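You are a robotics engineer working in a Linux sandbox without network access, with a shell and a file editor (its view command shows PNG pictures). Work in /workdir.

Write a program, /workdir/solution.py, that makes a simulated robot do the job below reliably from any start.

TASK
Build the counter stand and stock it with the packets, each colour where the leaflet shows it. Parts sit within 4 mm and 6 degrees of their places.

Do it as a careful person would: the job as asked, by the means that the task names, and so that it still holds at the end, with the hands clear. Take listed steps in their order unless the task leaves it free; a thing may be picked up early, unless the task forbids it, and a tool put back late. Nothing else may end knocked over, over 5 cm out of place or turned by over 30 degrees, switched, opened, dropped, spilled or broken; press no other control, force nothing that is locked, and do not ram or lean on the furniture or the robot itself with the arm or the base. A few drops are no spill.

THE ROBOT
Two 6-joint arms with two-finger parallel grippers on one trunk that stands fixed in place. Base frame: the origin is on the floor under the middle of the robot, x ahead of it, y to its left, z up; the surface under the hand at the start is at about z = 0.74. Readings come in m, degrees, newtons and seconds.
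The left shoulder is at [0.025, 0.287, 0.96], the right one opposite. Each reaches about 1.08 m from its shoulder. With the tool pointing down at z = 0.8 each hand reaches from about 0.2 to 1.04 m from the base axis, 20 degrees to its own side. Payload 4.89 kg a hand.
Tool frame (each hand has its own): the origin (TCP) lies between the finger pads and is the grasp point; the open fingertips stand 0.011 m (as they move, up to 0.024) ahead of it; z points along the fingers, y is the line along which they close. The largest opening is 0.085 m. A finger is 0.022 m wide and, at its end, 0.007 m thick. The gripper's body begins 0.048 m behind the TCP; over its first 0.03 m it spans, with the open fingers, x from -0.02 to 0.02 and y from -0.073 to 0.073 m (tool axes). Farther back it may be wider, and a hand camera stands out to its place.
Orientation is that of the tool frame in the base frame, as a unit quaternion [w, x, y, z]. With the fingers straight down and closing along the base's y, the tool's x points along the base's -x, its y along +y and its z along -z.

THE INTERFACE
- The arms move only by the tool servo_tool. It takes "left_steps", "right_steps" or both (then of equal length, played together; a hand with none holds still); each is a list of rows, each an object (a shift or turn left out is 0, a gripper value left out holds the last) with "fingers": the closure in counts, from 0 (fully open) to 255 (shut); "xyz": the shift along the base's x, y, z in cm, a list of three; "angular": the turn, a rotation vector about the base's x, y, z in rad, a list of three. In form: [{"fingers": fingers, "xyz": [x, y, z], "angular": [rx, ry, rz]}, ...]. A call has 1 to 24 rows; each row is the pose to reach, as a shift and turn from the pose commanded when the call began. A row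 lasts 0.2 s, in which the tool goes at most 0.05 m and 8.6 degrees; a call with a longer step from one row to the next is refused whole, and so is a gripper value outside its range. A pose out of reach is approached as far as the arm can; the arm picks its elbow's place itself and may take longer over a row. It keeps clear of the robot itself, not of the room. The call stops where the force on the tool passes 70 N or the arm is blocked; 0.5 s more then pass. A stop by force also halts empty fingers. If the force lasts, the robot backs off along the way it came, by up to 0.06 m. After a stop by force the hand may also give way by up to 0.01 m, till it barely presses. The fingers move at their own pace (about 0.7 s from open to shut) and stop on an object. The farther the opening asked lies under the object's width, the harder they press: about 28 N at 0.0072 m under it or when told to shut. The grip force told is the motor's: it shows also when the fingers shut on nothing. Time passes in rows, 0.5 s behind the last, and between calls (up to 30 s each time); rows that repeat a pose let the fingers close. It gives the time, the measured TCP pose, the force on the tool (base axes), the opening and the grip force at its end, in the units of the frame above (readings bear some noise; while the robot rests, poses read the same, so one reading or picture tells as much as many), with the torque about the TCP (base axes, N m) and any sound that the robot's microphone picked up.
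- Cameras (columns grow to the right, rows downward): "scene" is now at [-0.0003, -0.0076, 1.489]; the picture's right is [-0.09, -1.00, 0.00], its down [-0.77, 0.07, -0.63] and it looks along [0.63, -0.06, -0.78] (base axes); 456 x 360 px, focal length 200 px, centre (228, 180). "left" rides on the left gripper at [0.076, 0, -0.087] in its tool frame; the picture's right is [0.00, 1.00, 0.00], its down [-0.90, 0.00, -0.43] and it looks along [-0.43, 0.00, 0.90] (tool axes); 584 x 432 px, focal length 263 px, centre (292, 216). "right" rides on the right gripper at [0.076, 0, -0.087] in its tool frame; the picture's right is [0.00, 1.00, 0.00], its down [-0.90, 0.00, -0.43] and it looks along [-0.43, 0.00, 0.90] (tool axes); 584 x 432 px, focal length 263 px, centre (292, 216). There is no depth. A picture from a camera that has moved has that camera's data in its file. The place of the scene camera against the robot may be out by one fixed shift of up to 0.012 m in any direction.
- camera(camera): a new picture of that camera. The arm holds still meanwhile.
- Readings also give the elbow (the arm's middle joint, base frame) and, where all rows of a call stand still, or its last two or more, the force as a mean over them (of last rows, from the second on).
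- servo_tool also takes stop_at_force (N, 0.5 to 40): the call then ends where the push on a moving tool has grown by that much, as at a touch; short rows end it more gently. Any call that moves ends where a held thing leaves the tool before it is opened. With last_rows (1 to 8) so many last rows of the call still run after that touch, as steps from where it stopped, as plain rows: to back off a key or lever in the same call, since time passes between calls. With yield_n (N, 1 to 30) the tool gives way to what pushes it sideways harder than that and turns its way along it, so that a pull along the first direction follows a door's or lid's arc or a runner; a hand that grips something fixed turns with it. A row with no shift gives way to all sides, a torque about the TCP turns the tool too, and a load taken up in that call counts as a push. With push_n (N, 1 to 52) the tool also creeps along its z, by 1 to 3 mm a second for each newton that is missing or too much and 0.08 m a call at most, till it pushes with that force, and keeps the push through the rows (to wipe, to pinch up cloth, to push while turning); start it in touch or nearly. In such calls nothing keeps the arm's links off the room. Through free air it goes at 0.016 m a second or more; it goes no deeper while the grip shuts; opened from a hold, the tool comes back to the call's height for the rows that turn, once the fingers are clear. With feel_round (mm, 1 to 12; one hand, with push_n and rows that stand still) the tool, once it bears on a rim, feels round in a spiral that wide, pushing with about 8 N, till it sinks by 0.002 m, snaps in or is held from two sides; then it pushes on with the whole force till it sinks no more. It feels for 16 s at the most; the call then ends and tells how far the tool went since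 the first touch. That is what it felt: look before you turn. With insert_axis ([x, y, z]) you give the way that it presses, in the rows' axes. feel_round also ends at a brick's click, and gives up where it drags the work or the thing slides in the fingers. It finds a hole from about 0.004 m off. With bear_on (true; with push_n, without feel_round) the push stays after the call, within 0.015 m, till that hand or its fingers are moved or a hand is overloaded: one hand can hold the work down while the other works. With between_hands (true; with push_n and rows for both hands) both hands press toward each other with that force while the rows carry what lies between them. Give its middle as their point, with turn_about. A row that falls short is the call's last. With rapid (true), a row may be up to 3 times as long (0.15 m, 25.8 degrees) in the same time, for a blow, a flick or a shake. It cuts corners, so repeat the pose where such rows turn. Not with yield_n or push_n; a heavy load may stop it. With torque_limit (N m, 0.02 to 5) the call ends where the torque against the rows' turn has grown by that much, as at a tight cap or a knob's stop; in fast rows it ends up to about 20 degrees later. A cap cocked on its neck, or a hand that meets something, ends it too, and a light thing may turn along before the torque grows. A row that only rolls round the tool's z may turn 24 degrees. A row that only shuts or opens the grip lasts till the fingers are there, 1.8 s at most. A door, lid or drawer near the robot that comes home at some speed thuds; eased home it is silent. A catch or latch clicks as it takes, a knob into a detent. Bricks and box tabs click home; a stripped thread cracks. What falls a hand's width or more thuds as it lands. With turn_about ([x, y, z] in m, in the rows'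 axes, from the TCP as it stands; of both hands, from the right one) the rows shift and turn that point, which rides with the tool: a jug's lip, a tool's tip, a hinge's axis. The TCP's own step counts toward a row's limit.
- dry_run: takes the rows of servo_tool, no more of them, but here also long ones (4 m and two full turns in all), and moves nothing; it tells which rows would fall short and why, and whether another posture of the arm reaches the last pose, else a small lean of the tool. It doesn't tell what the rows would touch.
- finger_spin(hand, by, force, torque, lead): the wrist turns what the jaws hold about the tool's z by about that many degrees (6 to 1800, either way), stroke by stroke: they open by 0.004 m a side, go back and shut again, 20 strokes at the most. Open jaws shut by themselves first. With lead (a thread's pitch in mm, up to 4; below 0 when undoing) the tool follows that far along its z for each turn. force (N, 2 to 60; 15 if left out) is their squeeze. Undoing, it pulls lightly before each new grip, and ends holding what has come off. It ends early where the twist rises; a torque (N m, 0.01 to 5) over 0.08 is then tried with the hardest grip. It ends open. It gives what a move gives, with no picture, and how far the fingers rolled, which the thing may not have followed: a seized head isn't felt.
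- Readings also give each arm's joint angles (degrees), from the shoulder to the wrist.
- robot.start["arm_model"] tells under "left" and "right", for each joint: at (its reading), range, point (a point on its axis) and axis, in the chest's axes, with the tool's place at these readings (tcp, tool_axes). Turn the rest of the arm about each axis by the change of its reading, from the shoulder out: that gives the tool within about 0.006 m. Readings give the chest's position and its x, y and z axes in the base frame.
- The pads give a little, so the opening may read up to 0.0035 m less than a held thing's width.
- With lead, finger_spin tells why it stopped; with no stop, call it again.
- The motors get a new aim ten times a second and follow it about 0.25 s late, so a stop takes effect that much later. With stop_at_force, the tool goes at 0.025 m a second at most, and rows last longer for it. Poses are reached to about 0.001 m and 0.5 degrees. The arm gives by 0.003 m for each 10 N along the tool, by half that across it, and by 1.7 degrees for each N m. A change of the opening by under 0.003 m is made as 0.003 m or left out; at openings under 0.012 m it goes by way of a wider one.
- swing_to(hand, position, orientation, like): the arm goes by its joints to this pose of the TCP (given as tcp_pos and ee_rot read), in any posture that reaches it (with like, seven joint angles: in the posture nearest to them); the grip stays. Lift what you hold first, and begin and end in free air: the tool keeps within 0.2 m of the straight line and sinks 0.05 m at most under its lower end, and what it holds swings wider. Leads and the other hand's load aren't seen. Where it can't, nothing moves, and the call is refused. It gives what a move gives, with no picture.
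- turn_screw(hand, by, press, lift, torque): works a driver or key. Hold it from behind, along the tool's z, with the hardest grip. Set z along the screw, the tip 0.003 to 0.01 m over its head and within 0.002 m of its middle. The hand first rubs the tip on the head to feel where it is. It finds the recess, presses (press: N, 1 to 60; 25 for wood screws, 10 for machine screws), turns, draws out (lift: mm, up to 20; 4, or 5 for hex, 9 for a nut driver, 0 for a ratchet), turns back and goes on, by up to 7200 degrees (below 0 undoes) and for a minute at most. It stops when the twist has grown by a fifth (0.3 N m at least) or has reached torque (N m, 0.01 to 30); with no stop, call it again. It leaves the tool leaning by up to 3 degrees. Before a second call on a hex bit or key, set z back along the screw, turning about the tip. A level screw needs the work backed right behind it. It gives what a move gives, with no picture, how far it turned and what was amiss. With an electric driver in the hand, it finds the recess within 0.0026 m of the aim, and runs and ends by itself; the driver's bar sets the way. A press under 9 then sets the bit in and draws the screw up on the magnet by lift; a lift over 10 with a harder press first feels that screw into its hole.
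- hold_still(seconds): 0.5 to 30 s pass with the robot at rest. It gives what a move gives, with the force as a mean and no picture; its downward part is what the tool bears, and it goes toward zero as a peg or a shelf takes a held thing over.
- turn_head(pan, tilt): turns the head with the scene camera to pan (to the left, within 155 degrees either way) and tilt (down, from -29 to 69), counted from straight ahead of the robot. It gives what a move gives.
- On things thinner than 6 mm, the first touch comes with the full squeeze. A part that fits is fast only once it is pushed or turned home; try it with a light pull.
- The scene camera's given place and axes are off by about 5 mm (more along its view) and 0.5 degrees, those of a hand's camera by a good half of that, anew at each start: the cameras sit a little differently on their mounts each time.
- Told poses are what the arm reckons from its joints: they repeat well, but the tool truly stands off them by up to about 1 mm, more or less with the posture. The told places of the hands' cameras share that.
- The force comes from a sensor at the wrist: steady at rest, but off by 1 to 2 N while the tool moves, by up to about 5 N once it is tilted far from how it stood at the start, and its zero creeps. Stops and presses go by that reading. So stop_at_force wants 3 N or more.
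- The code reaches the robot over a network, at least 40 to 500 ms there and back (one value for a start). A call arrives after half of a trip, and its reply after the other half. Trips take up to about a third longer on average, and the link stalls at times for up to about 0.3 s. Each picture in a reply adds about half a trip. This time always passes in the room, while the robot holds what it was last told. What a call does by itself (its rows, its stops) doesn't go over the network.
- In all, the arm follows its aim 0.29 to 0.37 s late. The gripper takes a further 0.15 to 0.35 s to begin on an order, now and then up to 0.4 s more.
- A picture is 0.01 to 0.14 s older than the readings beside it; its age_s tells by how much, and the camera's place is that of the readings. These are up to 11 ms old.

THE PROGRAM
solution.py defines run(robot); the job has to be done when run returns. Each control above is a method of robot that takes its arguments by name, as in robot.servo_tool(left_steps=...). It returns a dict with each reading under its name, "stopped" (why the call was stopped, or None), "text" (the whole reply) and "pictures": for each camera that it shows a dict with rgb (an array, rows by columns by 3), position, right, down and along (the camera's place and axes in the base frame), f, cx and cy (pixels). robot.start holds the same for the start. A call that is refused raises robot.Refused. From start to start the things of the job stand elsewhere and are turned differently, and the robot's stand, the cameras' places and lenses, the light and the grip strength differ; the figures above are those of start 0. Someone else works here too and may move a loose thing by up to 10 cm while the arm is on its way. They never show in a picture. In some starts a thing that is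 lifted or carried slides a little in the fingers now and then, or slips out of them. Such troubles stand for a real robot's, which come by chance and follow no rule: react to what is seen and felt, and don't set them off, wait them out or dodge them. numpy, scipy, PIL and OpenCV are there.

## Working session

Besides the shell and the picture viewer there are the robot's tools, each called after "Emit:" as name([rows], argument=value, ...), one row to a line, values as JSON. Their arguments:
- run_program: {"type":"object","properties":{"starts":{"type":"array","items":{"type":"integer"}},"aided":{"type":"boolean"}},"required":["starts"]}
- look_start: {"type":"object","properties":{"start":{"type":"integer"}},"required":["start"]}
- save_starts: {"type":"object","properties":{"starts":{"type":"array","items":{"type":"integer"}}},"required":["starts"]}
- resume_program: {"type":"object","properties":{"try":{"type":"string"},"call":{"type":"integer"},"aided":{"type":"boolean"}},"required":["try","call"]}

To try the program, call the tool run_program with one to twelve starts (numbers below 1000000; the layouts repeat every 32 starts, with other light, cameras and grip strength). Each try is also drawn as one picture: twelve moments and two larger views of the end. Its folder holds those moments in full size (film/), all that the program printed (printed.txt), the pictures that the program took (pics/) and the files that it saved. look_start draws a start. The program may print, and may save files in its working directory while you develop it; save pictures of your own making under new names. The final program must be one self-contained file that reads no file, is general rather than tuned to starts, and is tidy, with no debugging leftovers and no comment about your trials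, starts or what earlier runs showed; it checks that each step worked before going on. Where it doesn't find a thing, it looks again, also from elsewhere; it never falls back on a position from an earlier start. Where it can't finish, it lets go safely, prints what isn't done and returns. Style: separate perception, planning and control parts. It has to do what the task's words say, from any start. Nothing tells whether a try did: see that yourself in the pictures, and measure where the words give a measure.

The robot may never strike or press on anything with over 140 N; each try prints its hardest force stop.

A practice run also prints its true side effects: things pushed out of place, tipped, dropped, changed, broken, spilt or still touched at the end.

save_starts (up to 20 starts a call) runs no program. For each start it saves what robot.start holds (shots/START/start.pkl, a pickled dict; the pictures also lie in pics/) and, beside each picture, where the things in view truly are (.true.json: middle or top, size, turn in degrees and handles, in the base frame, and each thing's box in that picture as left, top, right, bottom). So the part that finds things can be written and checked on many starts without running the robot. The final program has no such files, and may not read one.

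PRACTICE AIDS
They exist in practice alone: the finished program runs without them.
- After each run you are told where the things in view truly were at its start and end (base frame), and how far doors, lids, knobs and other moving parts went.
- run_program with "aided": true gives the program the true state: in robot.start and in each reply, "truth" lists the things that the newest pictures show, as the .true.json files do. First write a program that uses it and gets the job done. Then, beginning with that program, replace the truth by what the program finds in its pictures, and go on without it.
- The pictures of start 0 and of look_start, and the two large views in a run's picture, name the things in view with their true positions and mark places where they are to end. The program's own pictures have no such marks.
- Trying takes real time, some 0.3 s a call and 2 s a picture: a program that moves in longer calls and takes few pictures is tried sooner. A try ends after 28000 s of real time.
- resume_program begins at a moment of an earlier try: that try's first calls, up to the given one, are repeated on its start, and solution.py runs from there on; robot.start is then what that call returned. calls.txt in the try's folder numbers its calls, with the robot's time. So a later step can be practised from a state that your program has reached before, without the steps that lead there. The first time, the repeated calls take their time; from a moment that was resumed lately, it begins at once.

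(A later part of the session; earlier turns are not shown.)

```bash
cd /workdir/dev; cat p5_kin.py p6_plan.py p7_hand.py
```

```text
# =====================================================================================
# Planning, first part: what the arms reach.
# =====================================================================================

@dataclass
class Posture:
    """How much farther the arm could stretch, the wrist's angles, its joints from the elbow out, and their axis."""
    slack: np.ndarray
    roll: np.ndarray
    bend: np.ndarray
    joints: tuple
    across: np.ndarray


class Arm:
    """The elbow-up posture of one arm, in closed form, for a tool pose or a whole array of them."""

    def __init__(self, model, chest):
        points, axes = np.array(model["point"]), np.array(model["axis"])
        across = axes[1]
        self.shoulder = np.array(chest) + points[0]
        self.offset = (points[6] - points[0]) @ across
        self.upper, self.fore = (np.linalg.norm(np.cross(points[j] - points[i], across))
                                 for i, j in ((1, 3), (3, 4)))
        self.wrist = abs((points[6] - points[5]) @ axes[5])
        self.hand = abs((np.array(model["tcp"]) - points[5]) @ axes[6])

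    def posture(self, tools):
        closing, along = tools[..., :3, 1], tools[..., :3, 2]
        centre = tools[..., :3, 3] - self.hand * along
        x, y = np.moveaxis((centre - self.shoulder)[..., :2], -1, 0)
        heading = np.arctan2(y, x) - np.arcsin(self.offset / np.maximum(np.hypot(x, y), abs(self.offset)))
        across = np.stack([-np.sin(heading), np.cos(heading), 0 * heading], -1)
        knuckle = centre - self.wrist * unit(np.cross(along, across))
        forearm_end = knuckle - self.offset * across
        span = forearm_end - self.shoulder
        length = np.linalg.norm(span, axis=-1, keepdims=True)
        part = np.clip((length ** 2 + self.upper ** 2 - self.fore ** 2) / (2 * length), 0, self.upper)
        elbow = (self.shoulder + part * unit(span)
                 + np.sqrt(self.upper ** 2 - part ** 2) * unit(np.cross(span, across)))
        roll = np.degrees(np.arctan2(dot(np.cross(across, closing), along), dot(across, closing)))
        return Posture(self.upper + self.fore - length[..., 0], roll, np.degrees(np.arcsin(dot(along, across))),
                       (elbow, forearm_end, knuckle, centre), across)

    def strain(self, tools, slack=0.012):
        """How awkward the poses are; infinite where they are out of reach."""
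        posture = self.posture(tools)
        roll, out = np.abs(posture.roll), np.linalg.norm((posture.joints[3] - self.shoulder)[..., :2], axis=-1)
        crossing = -np.sign(self.shoulder[1]) * tools[..., 1, 3]
        reached = (posture.slack > slack) & (posture.slack < 0.645) & (out > 0.26)
        excess = np.maximum([0.07 - posture.slack, posture.slack - 0.58, crossing - 0.25, (roll - 100) / 1500], 0)
        return np.where(reached & (roll < 168) & (np.abs(posture.bend) < 62), 600 * excess.sum(0), np.inf)

    def reaches(self, tools, slack=0.012):
        return bool(np.isfinite(self.strain(np.asarray(tools), slack)).all())

    def line(self, start, end, shares):
        """Poses along a straight way, turning the way round that the wrist allows."""
        spin = Rotation.from_matrix(end[:3, :3] @ start[:3, :3].T).as_rotvec()

        def along(steps):
            poses = twist(np.outer(steps, np.r_[0, 0, 0, spin])) @ start
            poses[:, :3, 3] = start[:3, 3] + np.outer(steps, end[:3, 3] - start[:3, 3])
            return poses

        if np.linalg.norm(spin) > 0.2 and np.abs(np.diff(self.posture(along(np.linspace(0, 1, 9))).roll)).max() > 180:
            spin = spin - 2 * np.pi * unit(spin)
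        return along(shares(np.linalg.norm(end[:3, 3] - start[:3, 3]), np.degrees(np.linalg.norm(spin))))

    def spheres(self, tool, opening):
        """Rows of x, y, z and radius that fill the gripper and the arm, down to half the upper arm."""
        posture = self.posture(tool)
        (elbow, end, knuckle, centre), inward = posture.joints, self.offset * posture.across
        links = [(*(elbow + share * (end - elbow)), 0.052) for share in (0.2, 0.4, 0.6, 0.8)]
        links += [(*point, 0.06) for point in (end, (end + knuckle) / 2, knuckle, (knuckle + centre) / 2, centre)]
        links += [(*(elbow + share * inward), 0.07) for share in (0, 0.65, 1.3)]
        links += [(*(elbow + inward + share * (self.shoulder - elbow)), 0.06) for share in (0.2, 0.4)]
        gripper = gripper_spheres(opening)
        return np.concatenate([np.c_[apply(tool, gripper[:, :3]), gripper[:, 3]], links])


# =====================================================================================
# Planning, second part: free space, routes, viewpoints and grips.
# =====================================================================================

class Space:
    """Boxes and spheres to keep clear of."""

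    def __init__(self, bodies, tools=None, spheres=()):
        self.bodies, self.tools = list(bodies), tools
        self.spheres = np.reshape(spheres, (-1, 4))
        frames = [inverse(body.pose_with(tools) @ shift(*corners.mean(0)))
                  for body in bodies for corners in body.shape.blocks]
        self.turns = np.array([frame[:3, :3] for frame in frames]).reshape(-1, 3).T
        self.shifts = np.array([frame[:3, 3] for frame in frames])
        self.halves = np.concatenate([np.diff(body.shape.blocks, axis=1)[:, 0] / 2 for body in bodies])

    def clearance(self, spheres):
        """The least gap that the spheres leave; to the other arm, 15 mm of it don't count."""
        local = (spheres[:, :3] @ self.turns).reshape(len(spheres), -1, 3) + self.shifts
        beyond = np.abs(local) - self.halves
        distances = np.linalg.norm(np.maximum(beyond, 0), axis=2) + np.minimum(beyond.max(2), 0)
        between = cdist(spheres[:, :3], self.spheres[:, :3]) - self.spheres[:, 3] - 0.015
        return float((np.c_[distances, between] - spheres[:, 3:]).min())

    def in_sight(self, points, eye):
        """The share of the points that nothing hides from the eye."""
        rays = unit(eye - points)
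        offsets = self.spheres[None, :, :3] - points[:, None, :]
        ahead = np.clip((offsets * rays[:, None, :]).sum(2), 0, np.linalg.norm(eye - points, axis=1)[:, None])
        behind_arm = np.linalg.norm(offsets - ahead[..., None] * rays[:, None, :], axis=2) < self.spheres[:, 3]
        return 1 - (behind_arm.any(1) | hidden(points, eye, self.bodies, self.tools)).mean()


@dataclass
class Mover:
    """An arm, with the opening of its gripper and the body that it holds."""
    arm: Arm
    opening: float
    load: Body = None

    def spheres(self, tool):
        spheres = self.arm.spheres(tool, self.opening)
        if self.load is None:
            return spheres
        skin = apply(tool @ self.load.pose, self.load.shape.skin)
        return np.concatenate([spheres, np.c_[skin, np.zeros(len(skin))]])

    def passes(self, space, poses, margin):
        """Whether the straight ways between the poses are within reach and clear by the margin."""
        def shares(distance, angle):
            count = int(max(distance / 0.02, angle / 8)) + 1
            return np.arange(1, count + 1) / count

        tools = [tool for start, end in zip(poses, poses[1:]) for tool in self.arm.line(start, end, shares)]
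        tools = tools[len(tools) // 2::3] + tools
        return self.arm.reaches(tools, 0.006) and all(space.clearance(self.spheres(tool)) > margin for tool in tools)

    def route(self, space, start, goal):
        """Poses that lead to the goal by the lowest clear way, or None."""
        margin = min([0.018] + [space.clearance(self.spheres(tool)) - 0.002 for tool in (start, goal)])
        if self.passes(space, [start, goal], margin):
            return [goal]

        def raised(tool, height, back):
            toward = unit((self.arm.shoulder - tool[:3, 3]) * [1, 1, 0])
            return moved(tool, *(back * toward + max(height - tool[2, 3], 0) * UP))

        lowest = min(start[2, 3], goal[2, 3])
        options = product(np.arange(lowest + 0.025, 1.17, 0.025), (0, 0.06, 0.14), (0, 0.06, 0.14))
        for height, first, second in sorted(options, key=lambda o: o[0] + o[1] + o[2]):
            poses = [start, raised(start, height, first), raised(goal, height, second), goal]
            if self.arm.reaches(poses[1:], 0.006) and self.passes(space, poses, margin):
                return [pose for before, pose in zip(poses, poses[1:]) if max(gap(before, pose)) > 1e-4]
        return None


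def sighting(target, distance, heading, slant):
    """The tool pose whose camera sees the target, clear of the fingers, along a ray slanted off the vertical."""
    tool = turn("z", heading) @ turn("y", 17 - slant) @ DOWN
    ray = (turn("z", heading) @ turn("y", -slant))[:3, :3] @ -UP
    tool[:3, 3] = np.asarray(target) - distance * ray - tool[:3, :3] @ MOUNT[:3, 3]
    return tool


def viewpoints(mover, space, points, distance, heading, slant, period=360):
    """Clear tool poses from which the points are seen, those most like the wished one first."""
    target, options = points.mean(0), []
    for turned, slanted, scale in product(range(-165, 181, 15), (0, -10, 10, -20, 20, -30), (1, 1.25, 0.8)):
        cost = abs(wrap(turned - heading, period)) + 1.5 * abs(slanted) + 60 * abs(scale - 1) + 0.05 * abs(turned)
        options.append((cost, turned, slant + slanted, distance * scale))
    put_off = []
    for _, turned, slanted, away in sorted(options)[:260]:
        tool = sighting(target, away, turned, slanted)
        if slanted < 70 and mover.arm.reaches(tool) and space.clearance(mover.spheres(tool)) > 0.02:
            if space.in_sight(points, (tool @ MOUNT)[:3, 3]) > 0.7:
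                yield tool
            else:
                put_off.append(tool)
    yield from put_off


@dataclass(eq=False)
class Grasp:
    """The tool's pose in a thing's frame, the thing's width there and the opening to come and go with."""
    tool: np.ndarray
    width: float
    opening: float
    cost: float


def pinch(point, heading, tilt, width, opening, cost, beyond=19):
    """A grasp from above, tilted about the closing axis, with the fingertips so far beyond a point (mm)."""
    tool = shift(*np.array(point) * MM) @ turn("z", heading) @ turn("y", -tilt) @ DOWN
    tool = tool @ shift(z=beyond * MM - tip_of(width * MM))
    return Grasp(tool, width * MM, opening * MM, cost + abs(tilt) * (1.0 if tilt > 0 else 1.5))


def edge_pinch(point, lying, heading, tilt, width, opening, cost):
    """A grasp from above of a thing that lies turned so, with the fingertips' lowest corner at a point (mm)."""
    grasp = pinch((0, 0, 0), heading, tilt, width, opening, cost + 100, beyond=0)
    grasp.tool = shift(*np.array(point) * MM) @ lying.T @ grasp.tool @ shift(x=-0.011 * np.sign(tilt))
    return grasp


SLANTS = (0, 20, -20, -35, -45, -55)
GRASPS = {
    SIDE: [pinch((x, 0, z), heading, tilt, 6, 28, abs(x - 15) + 1.5 * (z - 62))
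           for x, z, heading, tilt in product((15, 30), (62, 68, 74), (0, 180), (0, 12, 24, 36, 45, -15, -30))]
    + [edge_pinch((x, -up * (3 - low), z), turn("x", 90 * up), heading + turned, tilt, width, opening, cost + 9 * low)
       for (x, z, turned, width, opening, cost), up, heading, tilt, low in product(
           ((39, 59, 90, 74, 85, 0), (39, 88, 90, 20, 40, 40), (-14, 23, 0, 46, 66, 0), (-63, 28.5, 0, 35, 55, 30),
            (63, 46, 0, 70, 85, 30)), (1, -1), (0, 180), SLANTS, (1.0, 2.2))],
    SHELF: [pinch((0, y, 21.5 + 0.15 * abs(tilt)), heading, tilt, 74, 85, abs(y))
            for y, heading, tilt in product((0, -25, 25), (90, -90), (0, 15, -15))]
    + [pinch((0, y, 26 + 0.18 * abs(tilt)), heading, tilt, 4, 26, 40)
       for y, heading, tilt in product((-35, 35), (0, 180), (0, 15, 25, -15))],
    POST: [pinch((0, 0, z), heading, tilt, 12, 32, z - 100)
           for z, heading, tilt in product((100, 110), range(0, 360, 30), (0, 15, 30, 42, 54))]
    + [edge_pinch((0, -4.5, z), turn("x", 90), heading, tilt, 12, opening, abs(z - 75) + 36 - opening)
       for z, heading, tilt, opening in product((60, 80, 100), (90, -90), SLANTS, (36, 22))],
    HEADER: [pinch((0, y, 43), heading, tilt, 14, 36, 0.7 * abs(y))
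             for y, heading, tilt in product((0, -30, 30, -55, 55), (90, -90), (0, 15, 30, 42, -15, -30, -42))]
    + [edge_pinch((-5.5 * up, y, 30), turn("y", -90 * up), heading, tilt, 60, 80, abs(y))
       for y, up, heading, tilt in product((0, -30, 30), (1, -1), (90, -90), SLANTS)],
}
PACKET_GRASPS = [pinch(apply(turn("z", heading), (x, 0, z + 0.1 * abs(tilt))), heading, tilt, width, width + room,
                       2 * abs(x) + 30 * (width - 58) + 10 * (z - 3.5) + 4 * (12 - room), beyond=0)
                 for (heading, width), tilt, x, z, room in product(((0, 58), (180, 58), (90, 60), (-90, 60)),
                                                                   (0, 12, 25, -12), (0, 9, -9), (3.5, 5.5), (12, 6))]
GRASPS |= dict.fromkeys(PACKETS, PACKET_GRASPS)


def touches(body):
    """Grasps in which the shut fingertips only touch the top of the body."""
    top = inverse(body.lying) @ shift(*body.centre[:2], apply(body.lying, body.shape.skin)[:, 2].max())
    return [edge_pinch(top[:3, 3] / MM, turn("x", 0) @ inverse(shift(*top[:3, 3])) @ top, heading, tilt, 0, 0, 0)
            for heading, tilt in product(range(0, 360, 45), (0, 15, -15, 30))]


def slides(body, space):
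    """Poses to which the body can be drawn along without running into anything, the nearest first."""
    skin = apply(body.lying, body.shape.skin)
    skin = skin[skin[:, 2] > np.percentile(skin[:, 2], 25)]

    def room(step):
        return space.clearance(np.c_[skin + step, np.zeros(len(skin))])

    least = min(room(0), 0.002) - 0.001
    steps = [distance * turn("z", heading)[:3, 0] for distance in (0.02, 0.04, 0.07) for heading in range(0, 360, 45)]
    return [moved(body.lying, *step) for step in steps if all(room(step * k / 8) > least for k in range(1, 9))]


@dataclass
class Move:
    """How one arm takes a body and in which of the offered poses it leaves it."""
    arm: Arm
    grasp: Grasp
    seat: np.ndarray


def way_out(tools):
    """The shift by which open fingers rise by a unit along their pads."""
    closing = tools[..., :3, 1]
    return (UP - closing * closing[..., 2:]) / np.maximum(1 - closing[..., 2:] ** 2, 0.1)


def backed_off(tools, rise):
    result = np.array(tools)
    result[..., :3, 3] += rise * way_out(tools)
    return result


def headroom(skin, tool, opening):
    """How far the open fingers must rise to stand clear above these points."""
    spheres = gripper_spheres(opening)
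    lowest = (apply(tool, spheres[:, :3])[:, 2] - spheres[:, 3]).min()
    return max(skin[:, 2].max() + 0.02 - lowest, 0.02)


def moves(arms, body, grasps, seats, space, margin, earlier=()):
    """The ways of bringing the body to one of the seats that are within reach and clear by the margin, best first.

    The space holds everything but the body itself. Ways like the earlier moves are put off.
    """
    poses = np.array([body.lying, *seats])
    tools = poses[:, None] @ np.array([grasp.tool for grasp in grasps]).reshape(-1, 4, 4)
    awkward = np.array([arm.strain(tools) + 0.2 * arm.strain(backed_off(tools, 0.06)) for arm in arms])
    awkward[:, (tools[..., 2, 2] > -0.3) | (np.abs(tools[..., 2, 1]) > 0.7)] = np.inf
    turned = np.arccos(np.clip(((tools[:1] * tools[1:])[..., :3, :3].sum((2, 3)) - 1) / 2, -1, 1))
    costs = awkward[:, :1] + awkward[:, 1:] + 0.1 * np.degrees(turned) + [grasp.cost for grasp in grasps]
    for move in earlier:
        costs[arms.index(move.arm)] += [25 + 45 * (gap(move.grasp.tool, grasp.tool)[1] < 10) for grasp in grasps]

    @cache
    def room(a, p, g):
        arm, tool, grasp = arms[a], tools[p, g], grasps[g]
        rise = headroom(apply(poses[p], body.shape.skin), tool, grasp.opening)
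        stages = [(0, grasp.width)] + [(share * rise, grasp.opening) for share in (0, 0.3, 0.6, 1)]
        if not arm.reaches(backed_off(tool, rise)):
            return -np.inf
        return min(space.clearance(arm.spheres(backed_off(tool, height), opening)) for height, opening in stages)

    for a, s, g in np.argwhere(np.isfinite(costs))[np.argsort(costs[np.isfinite(costs)], kind="stable")]:
        if room(a, 0, g) > margin and room(a, s + 1, g) > margin:
            yield Move(arms[a], grasps[g], seats[s])


# =====================================================================================
# Control, first part: the hands.
# =====================================================================================

class Setback(Exception):
    """A step did not work out."""


class OutOfReach(Setback):
    """An arm did not get to where it was sent."""


def counts_for(opening):
    return int(np.clip(round(255 * (1 - opening / 0.085)), 0, 255))


class Hand:
    """One arm with its gripper and camera."""

    def __init__(self, robot, name, readings):
        self.robot, self.name, self.readings = robot, name, readings
        self.side = 1 if name == "left" else -1
        self.arm = Arm(readings["arm_model"][name], readings["chest position"])
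        self.camera = Camera(name)
        self.aim = self.pose
        self.load, self.least_width = None, None

    @property
    def pose(self):
        w, x, y, z = self.readings[self.name + "_ee_rot"]
        pose = shift(*self.readings[self.name + "_tcp_pos"])
        pose[:3, :3] = Rotation.from_quat([x, y, z, w]).as_matrix()
        return pose

    @property
    def opening(self):
        return self.readings[self.name + "_width"]

    def play(self, poses, fingers=None, **options):
        """Runs one row for each pose; tells why the call stopped, or None."""
        rows = []
        for pose in poses:
            spin = Rotation.from_matrix(pose[:3, :3] @ self.aim[:3, :3].T).as_rotvec()
            rows.append({"xyz": (100 * (pose[:3, 3] - self.aim[:3, 3])).tolist(), "angular": spin.tolist()})
            if fingers is not None:
                rows[-1]["fingers"] = fingers
        reply = self.robot.servo_tool(**{self.name + "_steps": rows}, **options)
        self.readings.update(reply)
        distance, angle = gap(self.pose, poses[-1])
        short = "out of reach" in reply["text"] or distance > 0.02 or angle > 5
        self.aim = self.pose if reply["stopped"] or short or "push_n" in options else poses[-1]
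        if self.load is not None and self.opening < self.least_width:
            body = self.give_up()
            body.lost = True
            raise Setback(f"the {body.shape.name} slipped out of the {self.name} hand")
        if short and not reply["stopped"] and distance > 0.003:
            raise OutOfReach(f"the {self.name} hand fell short by {distance / MM:.0f} mm")
        return reply["stopped"]

    def take_up(self, body, least_width):
        """Counts the body as held for as long as the fingers stay that far apart."""
        body.pose, body.holder = inverse(self.aim) @ body.pose, self.name
        self.load, self.least_width = body, least_width

    def give_up(self):
        body, self.load = self.load, None
        body.free({self.name: self.pose})
        return body

    def way(self, targets, pace):
        """Row poses through the targets, easing out of and into each."""
        def shares(distance, angle):
            count = max(1, int(np.ceil(1.25 * max(distance / pace, angle / 8.0))))
            steps = np.arange(1, count + 1) / count
            return steps - 0.22 * np.sin(2 * np.pi * steps) / (2 * np.pi)

        starts = [self.aim] + list(targets[:-1])
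        return [pose for start, end in zip(starts, targets) for pose in self.arm.line(start, end, shares)]

    def go(self, *targets, pace=0.045, fingers=None):
        """Moves through free air, and makes sure that the hand arrives."""
        poses = self.way(targets, pace) + [targets[-1]]
        for part in np.array_split(np.array(poses), int(np.ceil(len(poses) / 22))):
            stopped = self.play(part, fingers)
            if stopped:
                raise Setback(f"the {self.name} hand {stopped}")
        distance, angle = gap(self.pose, targets[-1])
        if distance > 0.004 or angle > 2:
            self.aim = self.pose
            raise OutOfReach(f"the {self.name} hand fell short by {distance / MM:.0f} mm")
        self.aim = self.aim @ twist(0.4 * untwist(inverse(self.aim) @ self.pose))

    def feel_down(self, goal, heights, force, way=UP):
        """Lowers the tool through these heights over the goal; tells whether it met that force."""
        poses = np.array([moved(goal, *height * way) for height in heights])
        return any(self.play(part, stop_at_force=force) for part in np.array_split(poses, (len(poses) + 23) // 24))

    def set_opening(self, opening):
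        self.play([self.aim], counts_for(opening))
```

```bash
cd /workdir/dev; cat p8_crew.py p9_a_survey.py p4_find.py
```

```text
# =====================================================================================
# Control, second part: both hands among the things on the table.
# =====================================================================================

OPEN = 0.085


class Scene:
    """What is known of the things on the table."""

    def __init__(self):
        self.corner = self.base = self.leaflet = self.packet_tray = None
        self.fixtures, self.loose, self.mounted = [], [], {}

    @property
    def area(self):
        return np.array([self.corner + 0.03, self.corner + TABLE_SIZE - 0.03])

    def things(self, *but):
        return [body for body in (self.base, *self.mounted.values(), *self.loose)
                if body is not None and not body.lost and body not in but]

    def bodies(self, *but):
        return self.things(*but) + self.fixtures

    def stand(self):
        """The base and what is mounted on it, with how far each may be from where it was last seen."""
        play = {SIDE: sigmas(0.3, 0.3, 0.2, 0.7, 0.1, 0.2), SHELF: sigmas(0.4, 0.4, 0.3, 0.1, 0.2, 0.2),
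                POST: sigmas(0.3, 0.3, 0.3, 0.7, 0.7), HEADER: sigmas(1, 1, 0.3, 0.1, 0.7, 0.4)}
        return {self.base: sigmas(2, 2, 1, 0.15, 0.15, 0.5)} | {
            body: play.get(body.shape, sigmas(0.5, 0.5, 0.5)) for body in self.mounted.values()}

    def mount(self, place, body, pose):
        self.loose.remove(body)
        self.mounted[place], body.parent, body.pose = body, self.base, pose

    def unmount(self, place):
        body = self.mounted.pop(place)
        body.free()
        self.loose.append(body)
        return body

    def target(self, place, seat):
        """Where on the base the part is to sit, given how the parts that carry it truly stand."""
        if not place.supports:
            return seat
        pins = [np.array([place.pose[0, 3], support.pose[1, 3], place.pose[2, 3] + place.depth])
                for support in place.supports]
        poses = [self.mounted[support].pose for support in place.supports]
        right, left = (apply(pose @ inverse(support.seat_like(pose)), pin)
                       for support, pose, pin in zip(place.supports, poses, pins))
        offset = (right + left - sum(pins)) / 2
        return moved(seat, *offset[:2]) @ turn("z", np.degrees(np.arctan2(right[0] - left[0], left[1] - right[1])))

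    def sits(self, place):
        """Whether the last fit showed the thing in its place."""
        body = self.mounted[place]
        return place.holds(body.pose) and body.matched > 0.5

    def astray(self, place):
        """Whether the last fit showed that the thing is no longer in its place."""
        body = self.mounted[place]
        return body.seen > 60 and (body.matched < 0.25 or body.matched > 0.6 and not place.holds(body.pose))

    def resting_places(self, body):
        """Poses in which the body could rest on free table top, the nearest to the base's front first."""
        others = Space([other for other in self.bodies(body) if other.shape is not ROOM], {})
        radius = np.linalg.norm(body.shape.bounds[1] - body.shape.middle) + 0.03
        spots = lattice(self.corner + (radius, 0.25), self.corner + TABLE_SIZE - 0.2, 0.03)
        front = apply(self.base.pose, (-0.25, 0, 0))[:2]
        taken = []
        for spot in sorted(spots, key=lambda spot: np.linalg.norm(spot - front)):
            apart = all(np.linalg.norm(spot - other) > 0.15 for other in taken)
            if len(taken) < 3 and apart and others.clearance(np.array([[*spot, TABLE + 0.005, radius]])) > 0:
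                taken.append(spot)
                for rest, yaw in product(RESTS[body.shape], range(0, 360, 45)):
                    yield upright(*spot, TABLE, yaw) @ rest


class Crew:
    """Moves the hands without touching anything, and looks with them."""

    def __init__(self, robot, scene):
        self.robot, self.scene = robot, scene
        readings = dict(robot.start)
        self.hands = [Hand(robot, name, readings) for name in ("left", "right")]

    def other(self, hand):
        return self.hands[hand is self.hands[0]]

    def hand_of(self, arm):
        return next(hand for hand in self.hands if hand.arm is arm)

    def nearest(self, point):
        """The empty hand whose shoulder is nearest to the point."""
        return min((hand for hand in self.hands if hand.load is None),
                   key=lambda hand: np.linalg.norm(hand.arm.shoulder - point))

    @property
    def tools(self):
        return {hand.name: hand.pose for hand in self.hands}

    def space(self, hand, coming=()):
        """What the hand has to keep clear of: things, and the other arm as it is and in its coming poses."""
        other = self.other(hand)
        arm = [other.arm.spheres(pose, other.opening) for pose in (other.pose, *coming)]
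        return Space(self.scene.bodies(hand.load), self.tools, arm)

    def try_travel(self, hand, goal, opening=None):
        """Brings the hand to the goal, with this opening if one is given; tells whether it could."""
        mover, space = Mover(hand.arm, hand.opening if opening is None else opening, hand.load), self.space(hand)
        route = space.clearance(mover.spheres(goal)) > 0.002 and mover.route(space, hand.aim, goal)
        if not route:
            return False
        try:
            hand.go(*route, fingers=None if opening is None else counts_for(opening))
        except OutOfReach:
            return False
        return True

    def travel(self, hand, goal, opening=None):
        """Brings the hand to the goal, sending the other one aside if it is in the way."""
        if self.try_travel(hand, goal, opening):
            return
        self.park(self.other(hand))
        if not self.try_travel(hand, goal, opening):
            self.park(hand)
            if not self.try_travel(hand, goal, opening):
                raise Setback(f"no clear way for the {hand.name} hand")

    def park(self, hand):
        y = 0.56 if hand.side > 0 else max(-0.52, self.scene.corner[1] + 0.24)
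        for x, z in ((0.44, 1.04), (0.5, 1.1)):
            if self.try_travel(hand, shift(x, y, z) @ DOWN):
                return

    def withdraw(self, hand):
        """Lifts the hand until it and its load are clear of things."""
        mover, space = Mover(hand.arm, hand.opening, hand.load), Space(self.scene.bodies(hand.load), self.tools)
        tools = [tool for tool in (moved(hand.pose, z=z) for z in np.arange(0.02, 0.13, 0.01))
                 if hand.arm.reaches(tool, 0.004)]
        if tools:
            hand.go(next((tool for tool in tools if space.clearance(mover.spheres(tool)) > 0.012), tools[-1]),
                    pace=0.012)

    def look(self, hand):
        other = self.other(hand)
        picture = self.robot.camera(camera=hand.name)["pictures"][hand.name]
        return View(hand.camera, picture, self.tools, hand.opening, other.arm.spheres(other.pose, other.opening))

    def face(self, hand, points, distance, heading, slant, period=360, coming=()):
        """Brings the empty hand's camera to see the points about as wished; tells whether it could."""
        space = self.space(hand, coming)
        options = viewpoints(Mover(hand.arm, OPEN), space, points, distance, heading, slant, period)
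        return any(self.try_travel(hand, tool, OPEN) for tool in islice(options, 5))

    def inspect(self, points, distance, wishes, hand=None):
        """Pictures of the points, one for each wished heading (outward) and slant, with the other hand aside."""
        hand = hand or self.nearest(points.mean(0))
        other = self.other(hand)
        if np.linalg.norm((other.pose[:3, 3] - points.mean(0))[:2]) < distance + 0.2:
            self.park(other)
        return [self.look(hand) for heading, slant in wishes
                if self.face(hand, points, distance, hand.side * heading, slant)]


# =====================================================================================
# The job, first part: getting to know the table, and looking for things again.
# =====================================================================================

LOOKOUTS = [(1, 0.37, 1.02), (-1, 0.48, 0.52), (-1, 0.35, 0.33), (-1, 0.2, 0.34), (1, 0.48, 0.82)]
MORE_LOOKOUTS = [(1, 0.22, 0.9), (1, 0.25, 0.66), (1, 0.5, 1.08), (-1, 0.5, 0.3), (-1, 0.3, 0.6)]


class Survey:
    """Finds the table and the things on it, learns how the hands' cameras sit, and reads the leaflet."""

    def __init__(self, crew):
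        self.crew, self.scene = crew, crew.scene
        self.views, self.spare = [], list(MORE_LOOKOUTS)

    def carry_out(self):
        scene = self.scene
        scene.corner = self.table_corner()
        room = [Body(ROOM, shift(*scene.corner, TABLE)), Body(TRUNK, shift())]
        scene.fixtures = room + [Body(UNKNOWN, room[0].pose)]
        self.views = self.look_out(LOOKOUTS)
        scene.base, = self.find(BASE, 1, TABLE)
        self.calibrate()
        for shape, count in ((SHELF, 2), (SIDE, 2), (HEADER, 1), (POST, 2)):
            scene.loose += sorted(self.find(shape, count, TRAY_FLOOR), key=lambda body: body.pose[1, 3])
        for _ in range(2):
            self.furnish(room)
            fit({body: sigmas(2, 2, 0.3, 0.05, 0.05, 1.5) for body in scene.loose}, self.views, scene.bodies())
        self.furnish(room)
        for shape in PACKETS:
            found = self.find(shape, 3, TRAY_FLOOR)
            scene.loose += found + [Body(shape, scene.packet_tray.pose, lost=True) for _ in range(3 - len(found))]

    def furnish(self, room):
        """Stands the parts upright, and sets their holders, their trays and the leaflet around them."""
        scene = self.scene
        for body in scene.loose:
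            yaw = np.degrees(np.arctan2(body.pose[1, 0], body.pose[0, 0]))
            body.pose = upright(*body.centre[:2], TRAY_FLOOR, wrap(yaw, body.shape.period or 360))
        side, header = (moved(next(body.pose for body in scene.loose if body.shape is shape), z=TABLE - TRAY_FLOOR)
                        for shape in (SIDE, HEADER))
        scene.packet_tray = Body(PACKET_TRAY, header @ shift(-0.13))
        scene.leaflet = Body(LEAFLET, shift(*header[:3, 3]) @ shift(0.035, -0.04) @ turn("y", 26))
        scene.fixtures = room + [scene.packet_tray, scene.leaflet, Body(PARTS_TRAY, side @ shift(0.058, -0.082))]
        scene.fixtures += [Body(HOLDERS[body.shape], body.pose) for body in scene.loose if body.shape in HOLDERS]

    def table_corner(self):
        robot, camera = self.crew.robot, Camera("scene")
        corner = find_table(View(camera, robot.start["pictures"]["scene"]))
        for tilt in (55, 45):
            if corner is None:
                robot.turn_head(pan=0, tilt=tilt)
                corner = find_table(View(camera, robot.camera(camera="scene")["pictures"]["scene"]))
        if corner is None:
            raise Setback("the table was not found")
        return corner

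    def look_out(self, lookouts):
        """Pictures from high above the table, each by the hand of a side at a place from the table's corner."""
        views, corner = [], self.scene.corner
        for side, x, y in lookouts:
            hand = self.crew.hands[side < 0]
            if hand.load is None:
                self.crew.travel(hand, shift(min(corner[0] + x, 0.72), corner[1] + y, 1.07) @ DOWN, OPEN)
                views.append(self.crew.look(hand))
        return views

    def find(self, shape, count, floor):
        """That many bodies that stand on the floor, with more pictures if need be. Packets may be left for later."""
        scene = self.scene
        while True:
            if shape in PACKETS:
                covers = [body for body in scene.things() if body.shape not in PACKETS] + [scene.leaflet]
                found = find_packets(shape, self.views, [floor], scene.area, covers=covers)[:count]
            else:
                guesses = upright_guesses(shape, self.views, floor, scene.area, 4 + 3 * count)
                found = find_parts(shape, guesses, sigmas(5, 5, 2, 1, 1, 4), self.views, count, scene.things())
            if len(found) == count or shape in PACKETS and not self.spare:
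                return found
            if not self.spare:
                raise Setback(f"a {shape.name} was not found")
            self.views += self.look_out([self.spare.pop(0)])

    def calibrate(self):
        base = self.scene.base
        for hand in self.crew.hands:
            self.views += self.crew.inspect(base.centre[None], 0.32, [(45, 10), (-35, 45), (-110, 20)], hand)
        fit({base: sigmas(5, 5, 0.7, 0.1, 0.1, 1)}, self.views, reaches=(8, 6, 5, 4, 3, 3, 2),
            cameras=[hand.camera for hand in self.crew.hands])
        if base.matched < 0.6:
            raise Setback("the pictures of the base don't agree")

    def read_leaflet(self):
        """The places of the packets."""
        leaflet = self.scene.leaflet
        panel = apply(leaflet.pose @ LEAFLET_FACE, lattice(np.array([0.12, 0.03, 0.004]), [0.19, 0.1, 0.004], 0.04))
        for distance, *wish in ((0.28, 15, 40), (0.24, 35, 45), (0.34, 0, 50), (0.28, 30, 25)):
            for view in self.crew.inspect(panel, distance, [wish]):
                rows = read_panel(view, leaflet)
                if rows is not None:
                    return pockets(rows)
        raise Setback("the leaflet could not be read")

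    def seek(self, body):
        """Finds a lost body again: around its last place, then all over the table."""
        spot = np.r_[np.clip(body.centre[:2], *self.scene.area), TABLE + 0.04]
        views = self.crew.inspect(spot[None], 0.34, [(70, 35), (0, 35), (-70, 35), (0, 0)])
        area = np.clip(around(spot, 0.27), *self.scene.area)
        for lookouts in ((), LOOKOUTS + MORE_LOOKOUTS):
            views += self.look_out(lookouts)
            found = views and self.identify(body.shape, views, self.scene.area if lookouts else area)
            if found:
                body.pose, body.lost = found[0].pose, False
                return
        raise Setback(f"the {body.shape.name} was not found")

    def identify(self, shape, views, area):
        """The bodies of the shape, other than the known ones, that the views show in the area."""
        scene, known = self.scene, self.scene.things()
        if shape in PACKETS:
            covers = [body for body in known if body.shape.tint is CRIMSON] + [scene.leaflet]
            return find_packets(shape, views, TABLE + np.arange(0.002, 0.12, 0.006), area, known, covers)
        if shape is BASE:
            guesses = upright_guesses(shape, views, TABLE, area, 6)
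            return find_parts(shape, guesses, sigmas(5, 5, 1, 0.2, 0.2, 4), views, 1, (), scene.fixtures)
        covers = [body for body in known if body.shape.tint is shape.tint] + [scene.leaflet]
        guesses = tumbled_guesses(shape, views, area, covers, 10)
        return find_parts(shape, guesses, sigmas(5, 5, 5, 4, 4, 4), views, 1, known, scene.fixtures)

    def check_stand(self):
        """Looks the stand over from both sides, and fits all of it to what shows."""
        middle = apply(self.scene.base.pose, [[0.01, 0, 0.07]])
        views = [view for hand in self.crew.hands if hand.load is None
                 for view in self.crew.inspect(middle, 0.3, [(-50, 45), (0, 15)], hand)]
        loosened = {body: 3 * play for body, play in self.scene.stand().items()}
        fit(loosened, views, self.scene.bodies(), sway=ROUGH / 3)


# =====================================================================================
# Perception, second part: finding the table and the parts.
# =====================================================================================

TABLE_SIZE = np.array([0.8, 1.2])
CELL = 0.002
LAYER = 0.006


def find_table(view):
    """The near right corner of the table top, or None."""
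    corner, step = np.array([0.1, -1.1]), 0.005
    share, shown = view.flattened(view.tinted(TABLE_GREEN), shift(*corner, TABLE), (260, 420), step)
    mask = cv2.morphologyEx(((share > 0.4) & shown).astype(np.uint8), cv2.MORPH_OPEN, np.ones((3, 3)))
    _, labels, stats, _ = cv2.connectedComponentsWithStats(mask)
    areas = stats[:, cv2.CC_STAT_AREA] * (np.arange(len(stats)) > 0)
    if areas.max() * step ** 2 < 0.1:
        return None
    return corner + step * np.percentile(np.argwhere(areas[labels] > 0.12 * areas.max()), 0.3, axis=0)


def around(point, radius):
    """A square area, as its lowest and highest x and y."""
    return np.array([point[:2] - radius, point[:2] + radius])


def occupancy(views, masks, tint, corner, cells):
    """For a level grid, how much the views agree that each point has the tint."""
    flats = [view.flattened(view.tinted(tint), shift(*corner), cells, CELL, mask) for view, mask in zip(views, masks)]
    share, shown = (np.array(column) for column in zip(*flats))
    count = shown.sum(0)
    mean = (share * shown).sum(0) / np.maximum(count, 1)
    least = np.where(shown, share, 1).min(0)
    sure = np.minimum(0.4 + 0.3 * count, 1) if len(views) > 1 else 1
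    return np.where(count > 0, sure * (mean + least) / 2, 0.3).astype(np.float32)


def template(shape, rest):
    """Points well inside the resting shape, and points just beside it."""
    core = np.concatenate([lattice(*(np.array([low, high]) + np.minimum((high - low) / 2, 0.005) * [[1], [-1]]), 0.01)
                           for low, high in shape.blocks])
    halo = lattice(shape.bounds[0] - 0.01, shape.bounds[1] + 0.01, 0.007)
    halo = apply(rest, halo[~within(halo, shape.blocks, 0.007) & within(halo, shape.blocks, 0.013)])
    core = apply(rest, core)
    low, high = core[:, 2].min(), core[:, 2].max()
    halo = halo[(halo[:, 2] > low - 0.005) & (halo[:, 2] < high + (0.015 if high - low > 0.02 else 0.005))]
    draw = np.random.default_rng(0)
    far = np.linalg.norm(halo[:, :2] - core[:, :2].mean(0), axis=1) ** 4
    return core[draw.permutation(len(core))[:90]], halo[draw.choice(len(halo), 90, p=far / far.sum())]


def upright_guesses(shape, views, floor, area, count):
    """The scores and poses, upright on the floor within the area, that the colours suit best."""
    pad = int(np.linalg.norm(np.abs(shape.bounds).max(0) + 0.02) / CELL)
    spots = np.ceil((area[1] - area[0]) / CELL).astype(int)
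    stride = 1 if shape is POST else 2
    layers = {}

    def layer(index):
        if index not in layers:
            layers[index] = occupancy(views, [view.free for view in views], shape.tint,
                                      (*(area[0] - pad * CELL), TABLE + index * LAYER), spots + 2 * pad)
        return layers[index]

    def mean_at(points):
        cells = np.round((points - TABLE * UP) / [CELL, CELL, LAYER]).astype(int) + [pad, pad, 0]
        return sum(layer(k)[i:i + spots[0]:stride, j:j + spots[1]:stride] for i, j, k in cells) / len(cells)

    core, halo = template(shape, shift(z=floor))
    yaws = np.arange(0, max(shape.period, 1), 4)
    scores = np.array([mean_at(apply(turn("z", yaw), core)) - 0.8 * mean_at(apply(turn("z", yaw), halo))
                       for yaw in yaws])
    peaks = (scores == maximum_filter(scores, (7, 9, 9), mode=("wrap", "nearest", "nearest"))) & (scores > 0.15)
    found = [(scores[k, i, j], upright(*(area[0] + CELL * stride * np.array([i, j])), floor, yaws[k]))
             for k, i, j in np.argwhere(peaks)]
    return sorted(found, key=lambda guess: -guess[0])[:count]


def tumbled_guesses(shape, views, area, covers, count):
    """The same for any height and any way of lying, by a random search; the covers are blanked out."""
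    draw = np.random.default_rng(0)
    flat = min(RESTS[shape], key=lambda rest: apply(rest, shape.middle)[2])
    flat = moved(flat, *-apply(flat, shape.middle))
    core, halo = template(shape, flat)
    points = np.concatenate([core, halo])
    corner, steps = np.r_[area[0], TABLE], np.array([CELL, CELL, LAYER / 2])
    masks, cells = [view.free_of(covers) for view in views], np.ceil((area[1] - area[0]) / CELL).astype(int)
    volume = np.stack([occupancy(views, masks, shape.tint, corner + height * UP, cells)
                       for height in np.arange(0, 0.2, steps[2])], -1)

    def score(poses):
        spots = (poses[:, :3, :3] @ points.T + poses[:, :3, 3:] - corner[:, None]) / steps[:, None]
        values = map_coordinates(volume, spots.swapaxes(0, 1), order=1)
        sunk = np.clip(-spots[:, 2, :len(core)].min(1), 0, None)
        return values[:, :len(core)].mean(1) - 0.8 * values[:, len(core):].mean(1) - 0.05 * sunk

    size = 24000
    poses = np.tile(np.eye(4), (size, 1, 1))
    tilts = draw.normal(size=(size, 2)) * draw.choice([3, 15, 90], (size, 1)) + 180 * draw.integers(2, size=(size, 2))
    poses[:, :3, :3] = Rotation.from_euler("xyz", np.c_[tilts, draw.uniform(0, 360, size)], degrees=True).as_matrix()
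    weights = np.maximum(volume - 0.3, 1e-3).ravel().astype(float) ** 3
    voxels = np.array(np.unravel_index(draw.choice(volume.size, size, p=weights / weights.sum()), volume.shape)).T
    poses[:, :3, 3] = corner + steps * voxels - dot(poses[:, :3, :3], draw.choice(core, size)[:, None, :])
    poses = poses[np.argsort(-score(poses))[:400]]
    scores = score(poses)
    for scale in np.geomspace(1, 0.08, 160):
        rivals = poses @ twist(scale * sigmas(10, 10, 6, 10, 10, 12) * draw.normal(size=(len(poses), 6)))
        rival_scores = score(rivals)
        better = rival_scores > scores
        poses[better], scores[better] = rivals[better], rival_scores[better]
    found = []
    for index in np.argsort(-scores):
        pose = poses[index] @ flat
        skin = apply(pose, shape.skin)
        if len(found) < count and all(cdist(skin, apply(other, shape.skin)).min(1).max() > 0.02 for _, other in found):
            found.append((scores[index], pose))
    return found


def overlap(a, b):
    """The share of one body that lies in or right at the other."""
    return within(apply(inverse(b.lying) @ a.lying, a.shape.skin), b.shape.blocks, 0.002).mean()


def print_height(body, views):
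    """How much paler the upper half of the header's faces is than the lower, where there is no print."""
    total = 0.0
    for view in views:
        face = 0.007 * np.sign(apply(inverse(body.lying), view.pose[:3, 3])[0])
        upper = lattice(np.array([face, -0.1, 0.036]), np.array([face, 0.1, 0.048]), 0.004)
        pixels = np.array([view.project(apply(body.lying, spots)) for spots in (upper, upper - 0.024 * UP)])
        redness = hues(view.sample(pixels))[0]
        total += (redness[1] - redness[0])[view.shows(pixels[0]) & view.shows(pixels[1])].sum()
    return total


def right_way_round(body, play, views, others):
    """The body, or one of its look-alikes if that suits the views better."""
    rivals = [Body(body.shape, body.pose @ turned) for turned in look_alikes(body.shape)]
    for rival in rivals:
        fit({rival: play}, views, others, sway=ROUGH)
    return max([body, *rivals], key=lambda one: print_height(one, views) if one.shape is HEADER else one.matched)


def find_parts(shape, guesses, play, views, count, known=(), fixtures=()):
    """Up to count bodies of the shape, other than the known ones, whose edges the views bear out."""
    tried, found, others = [], [], [*known, *fixtures]
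    for score, pose in guesses:
        body = Body(shape, pose)
        if all(overlap(body, other) < 0.5 for other in known):
            fit({body: play}, views, others, sway=ROUGH)
            if body.seen > 40:
                tried.append((body.matched + score, body))
    for merit, body in sorted(tried, key=lambda entry: -entry[0]):
        apart = all(overlap(body, other) < 0.4 for other in [*found, *known])
        if len(found) < count and apart and merit > (1.3 if shape is POST else 0.95):
            found.append(right_way_round(body, play, views, others))
    return [body for body in found if body.matched > 0.35]
```

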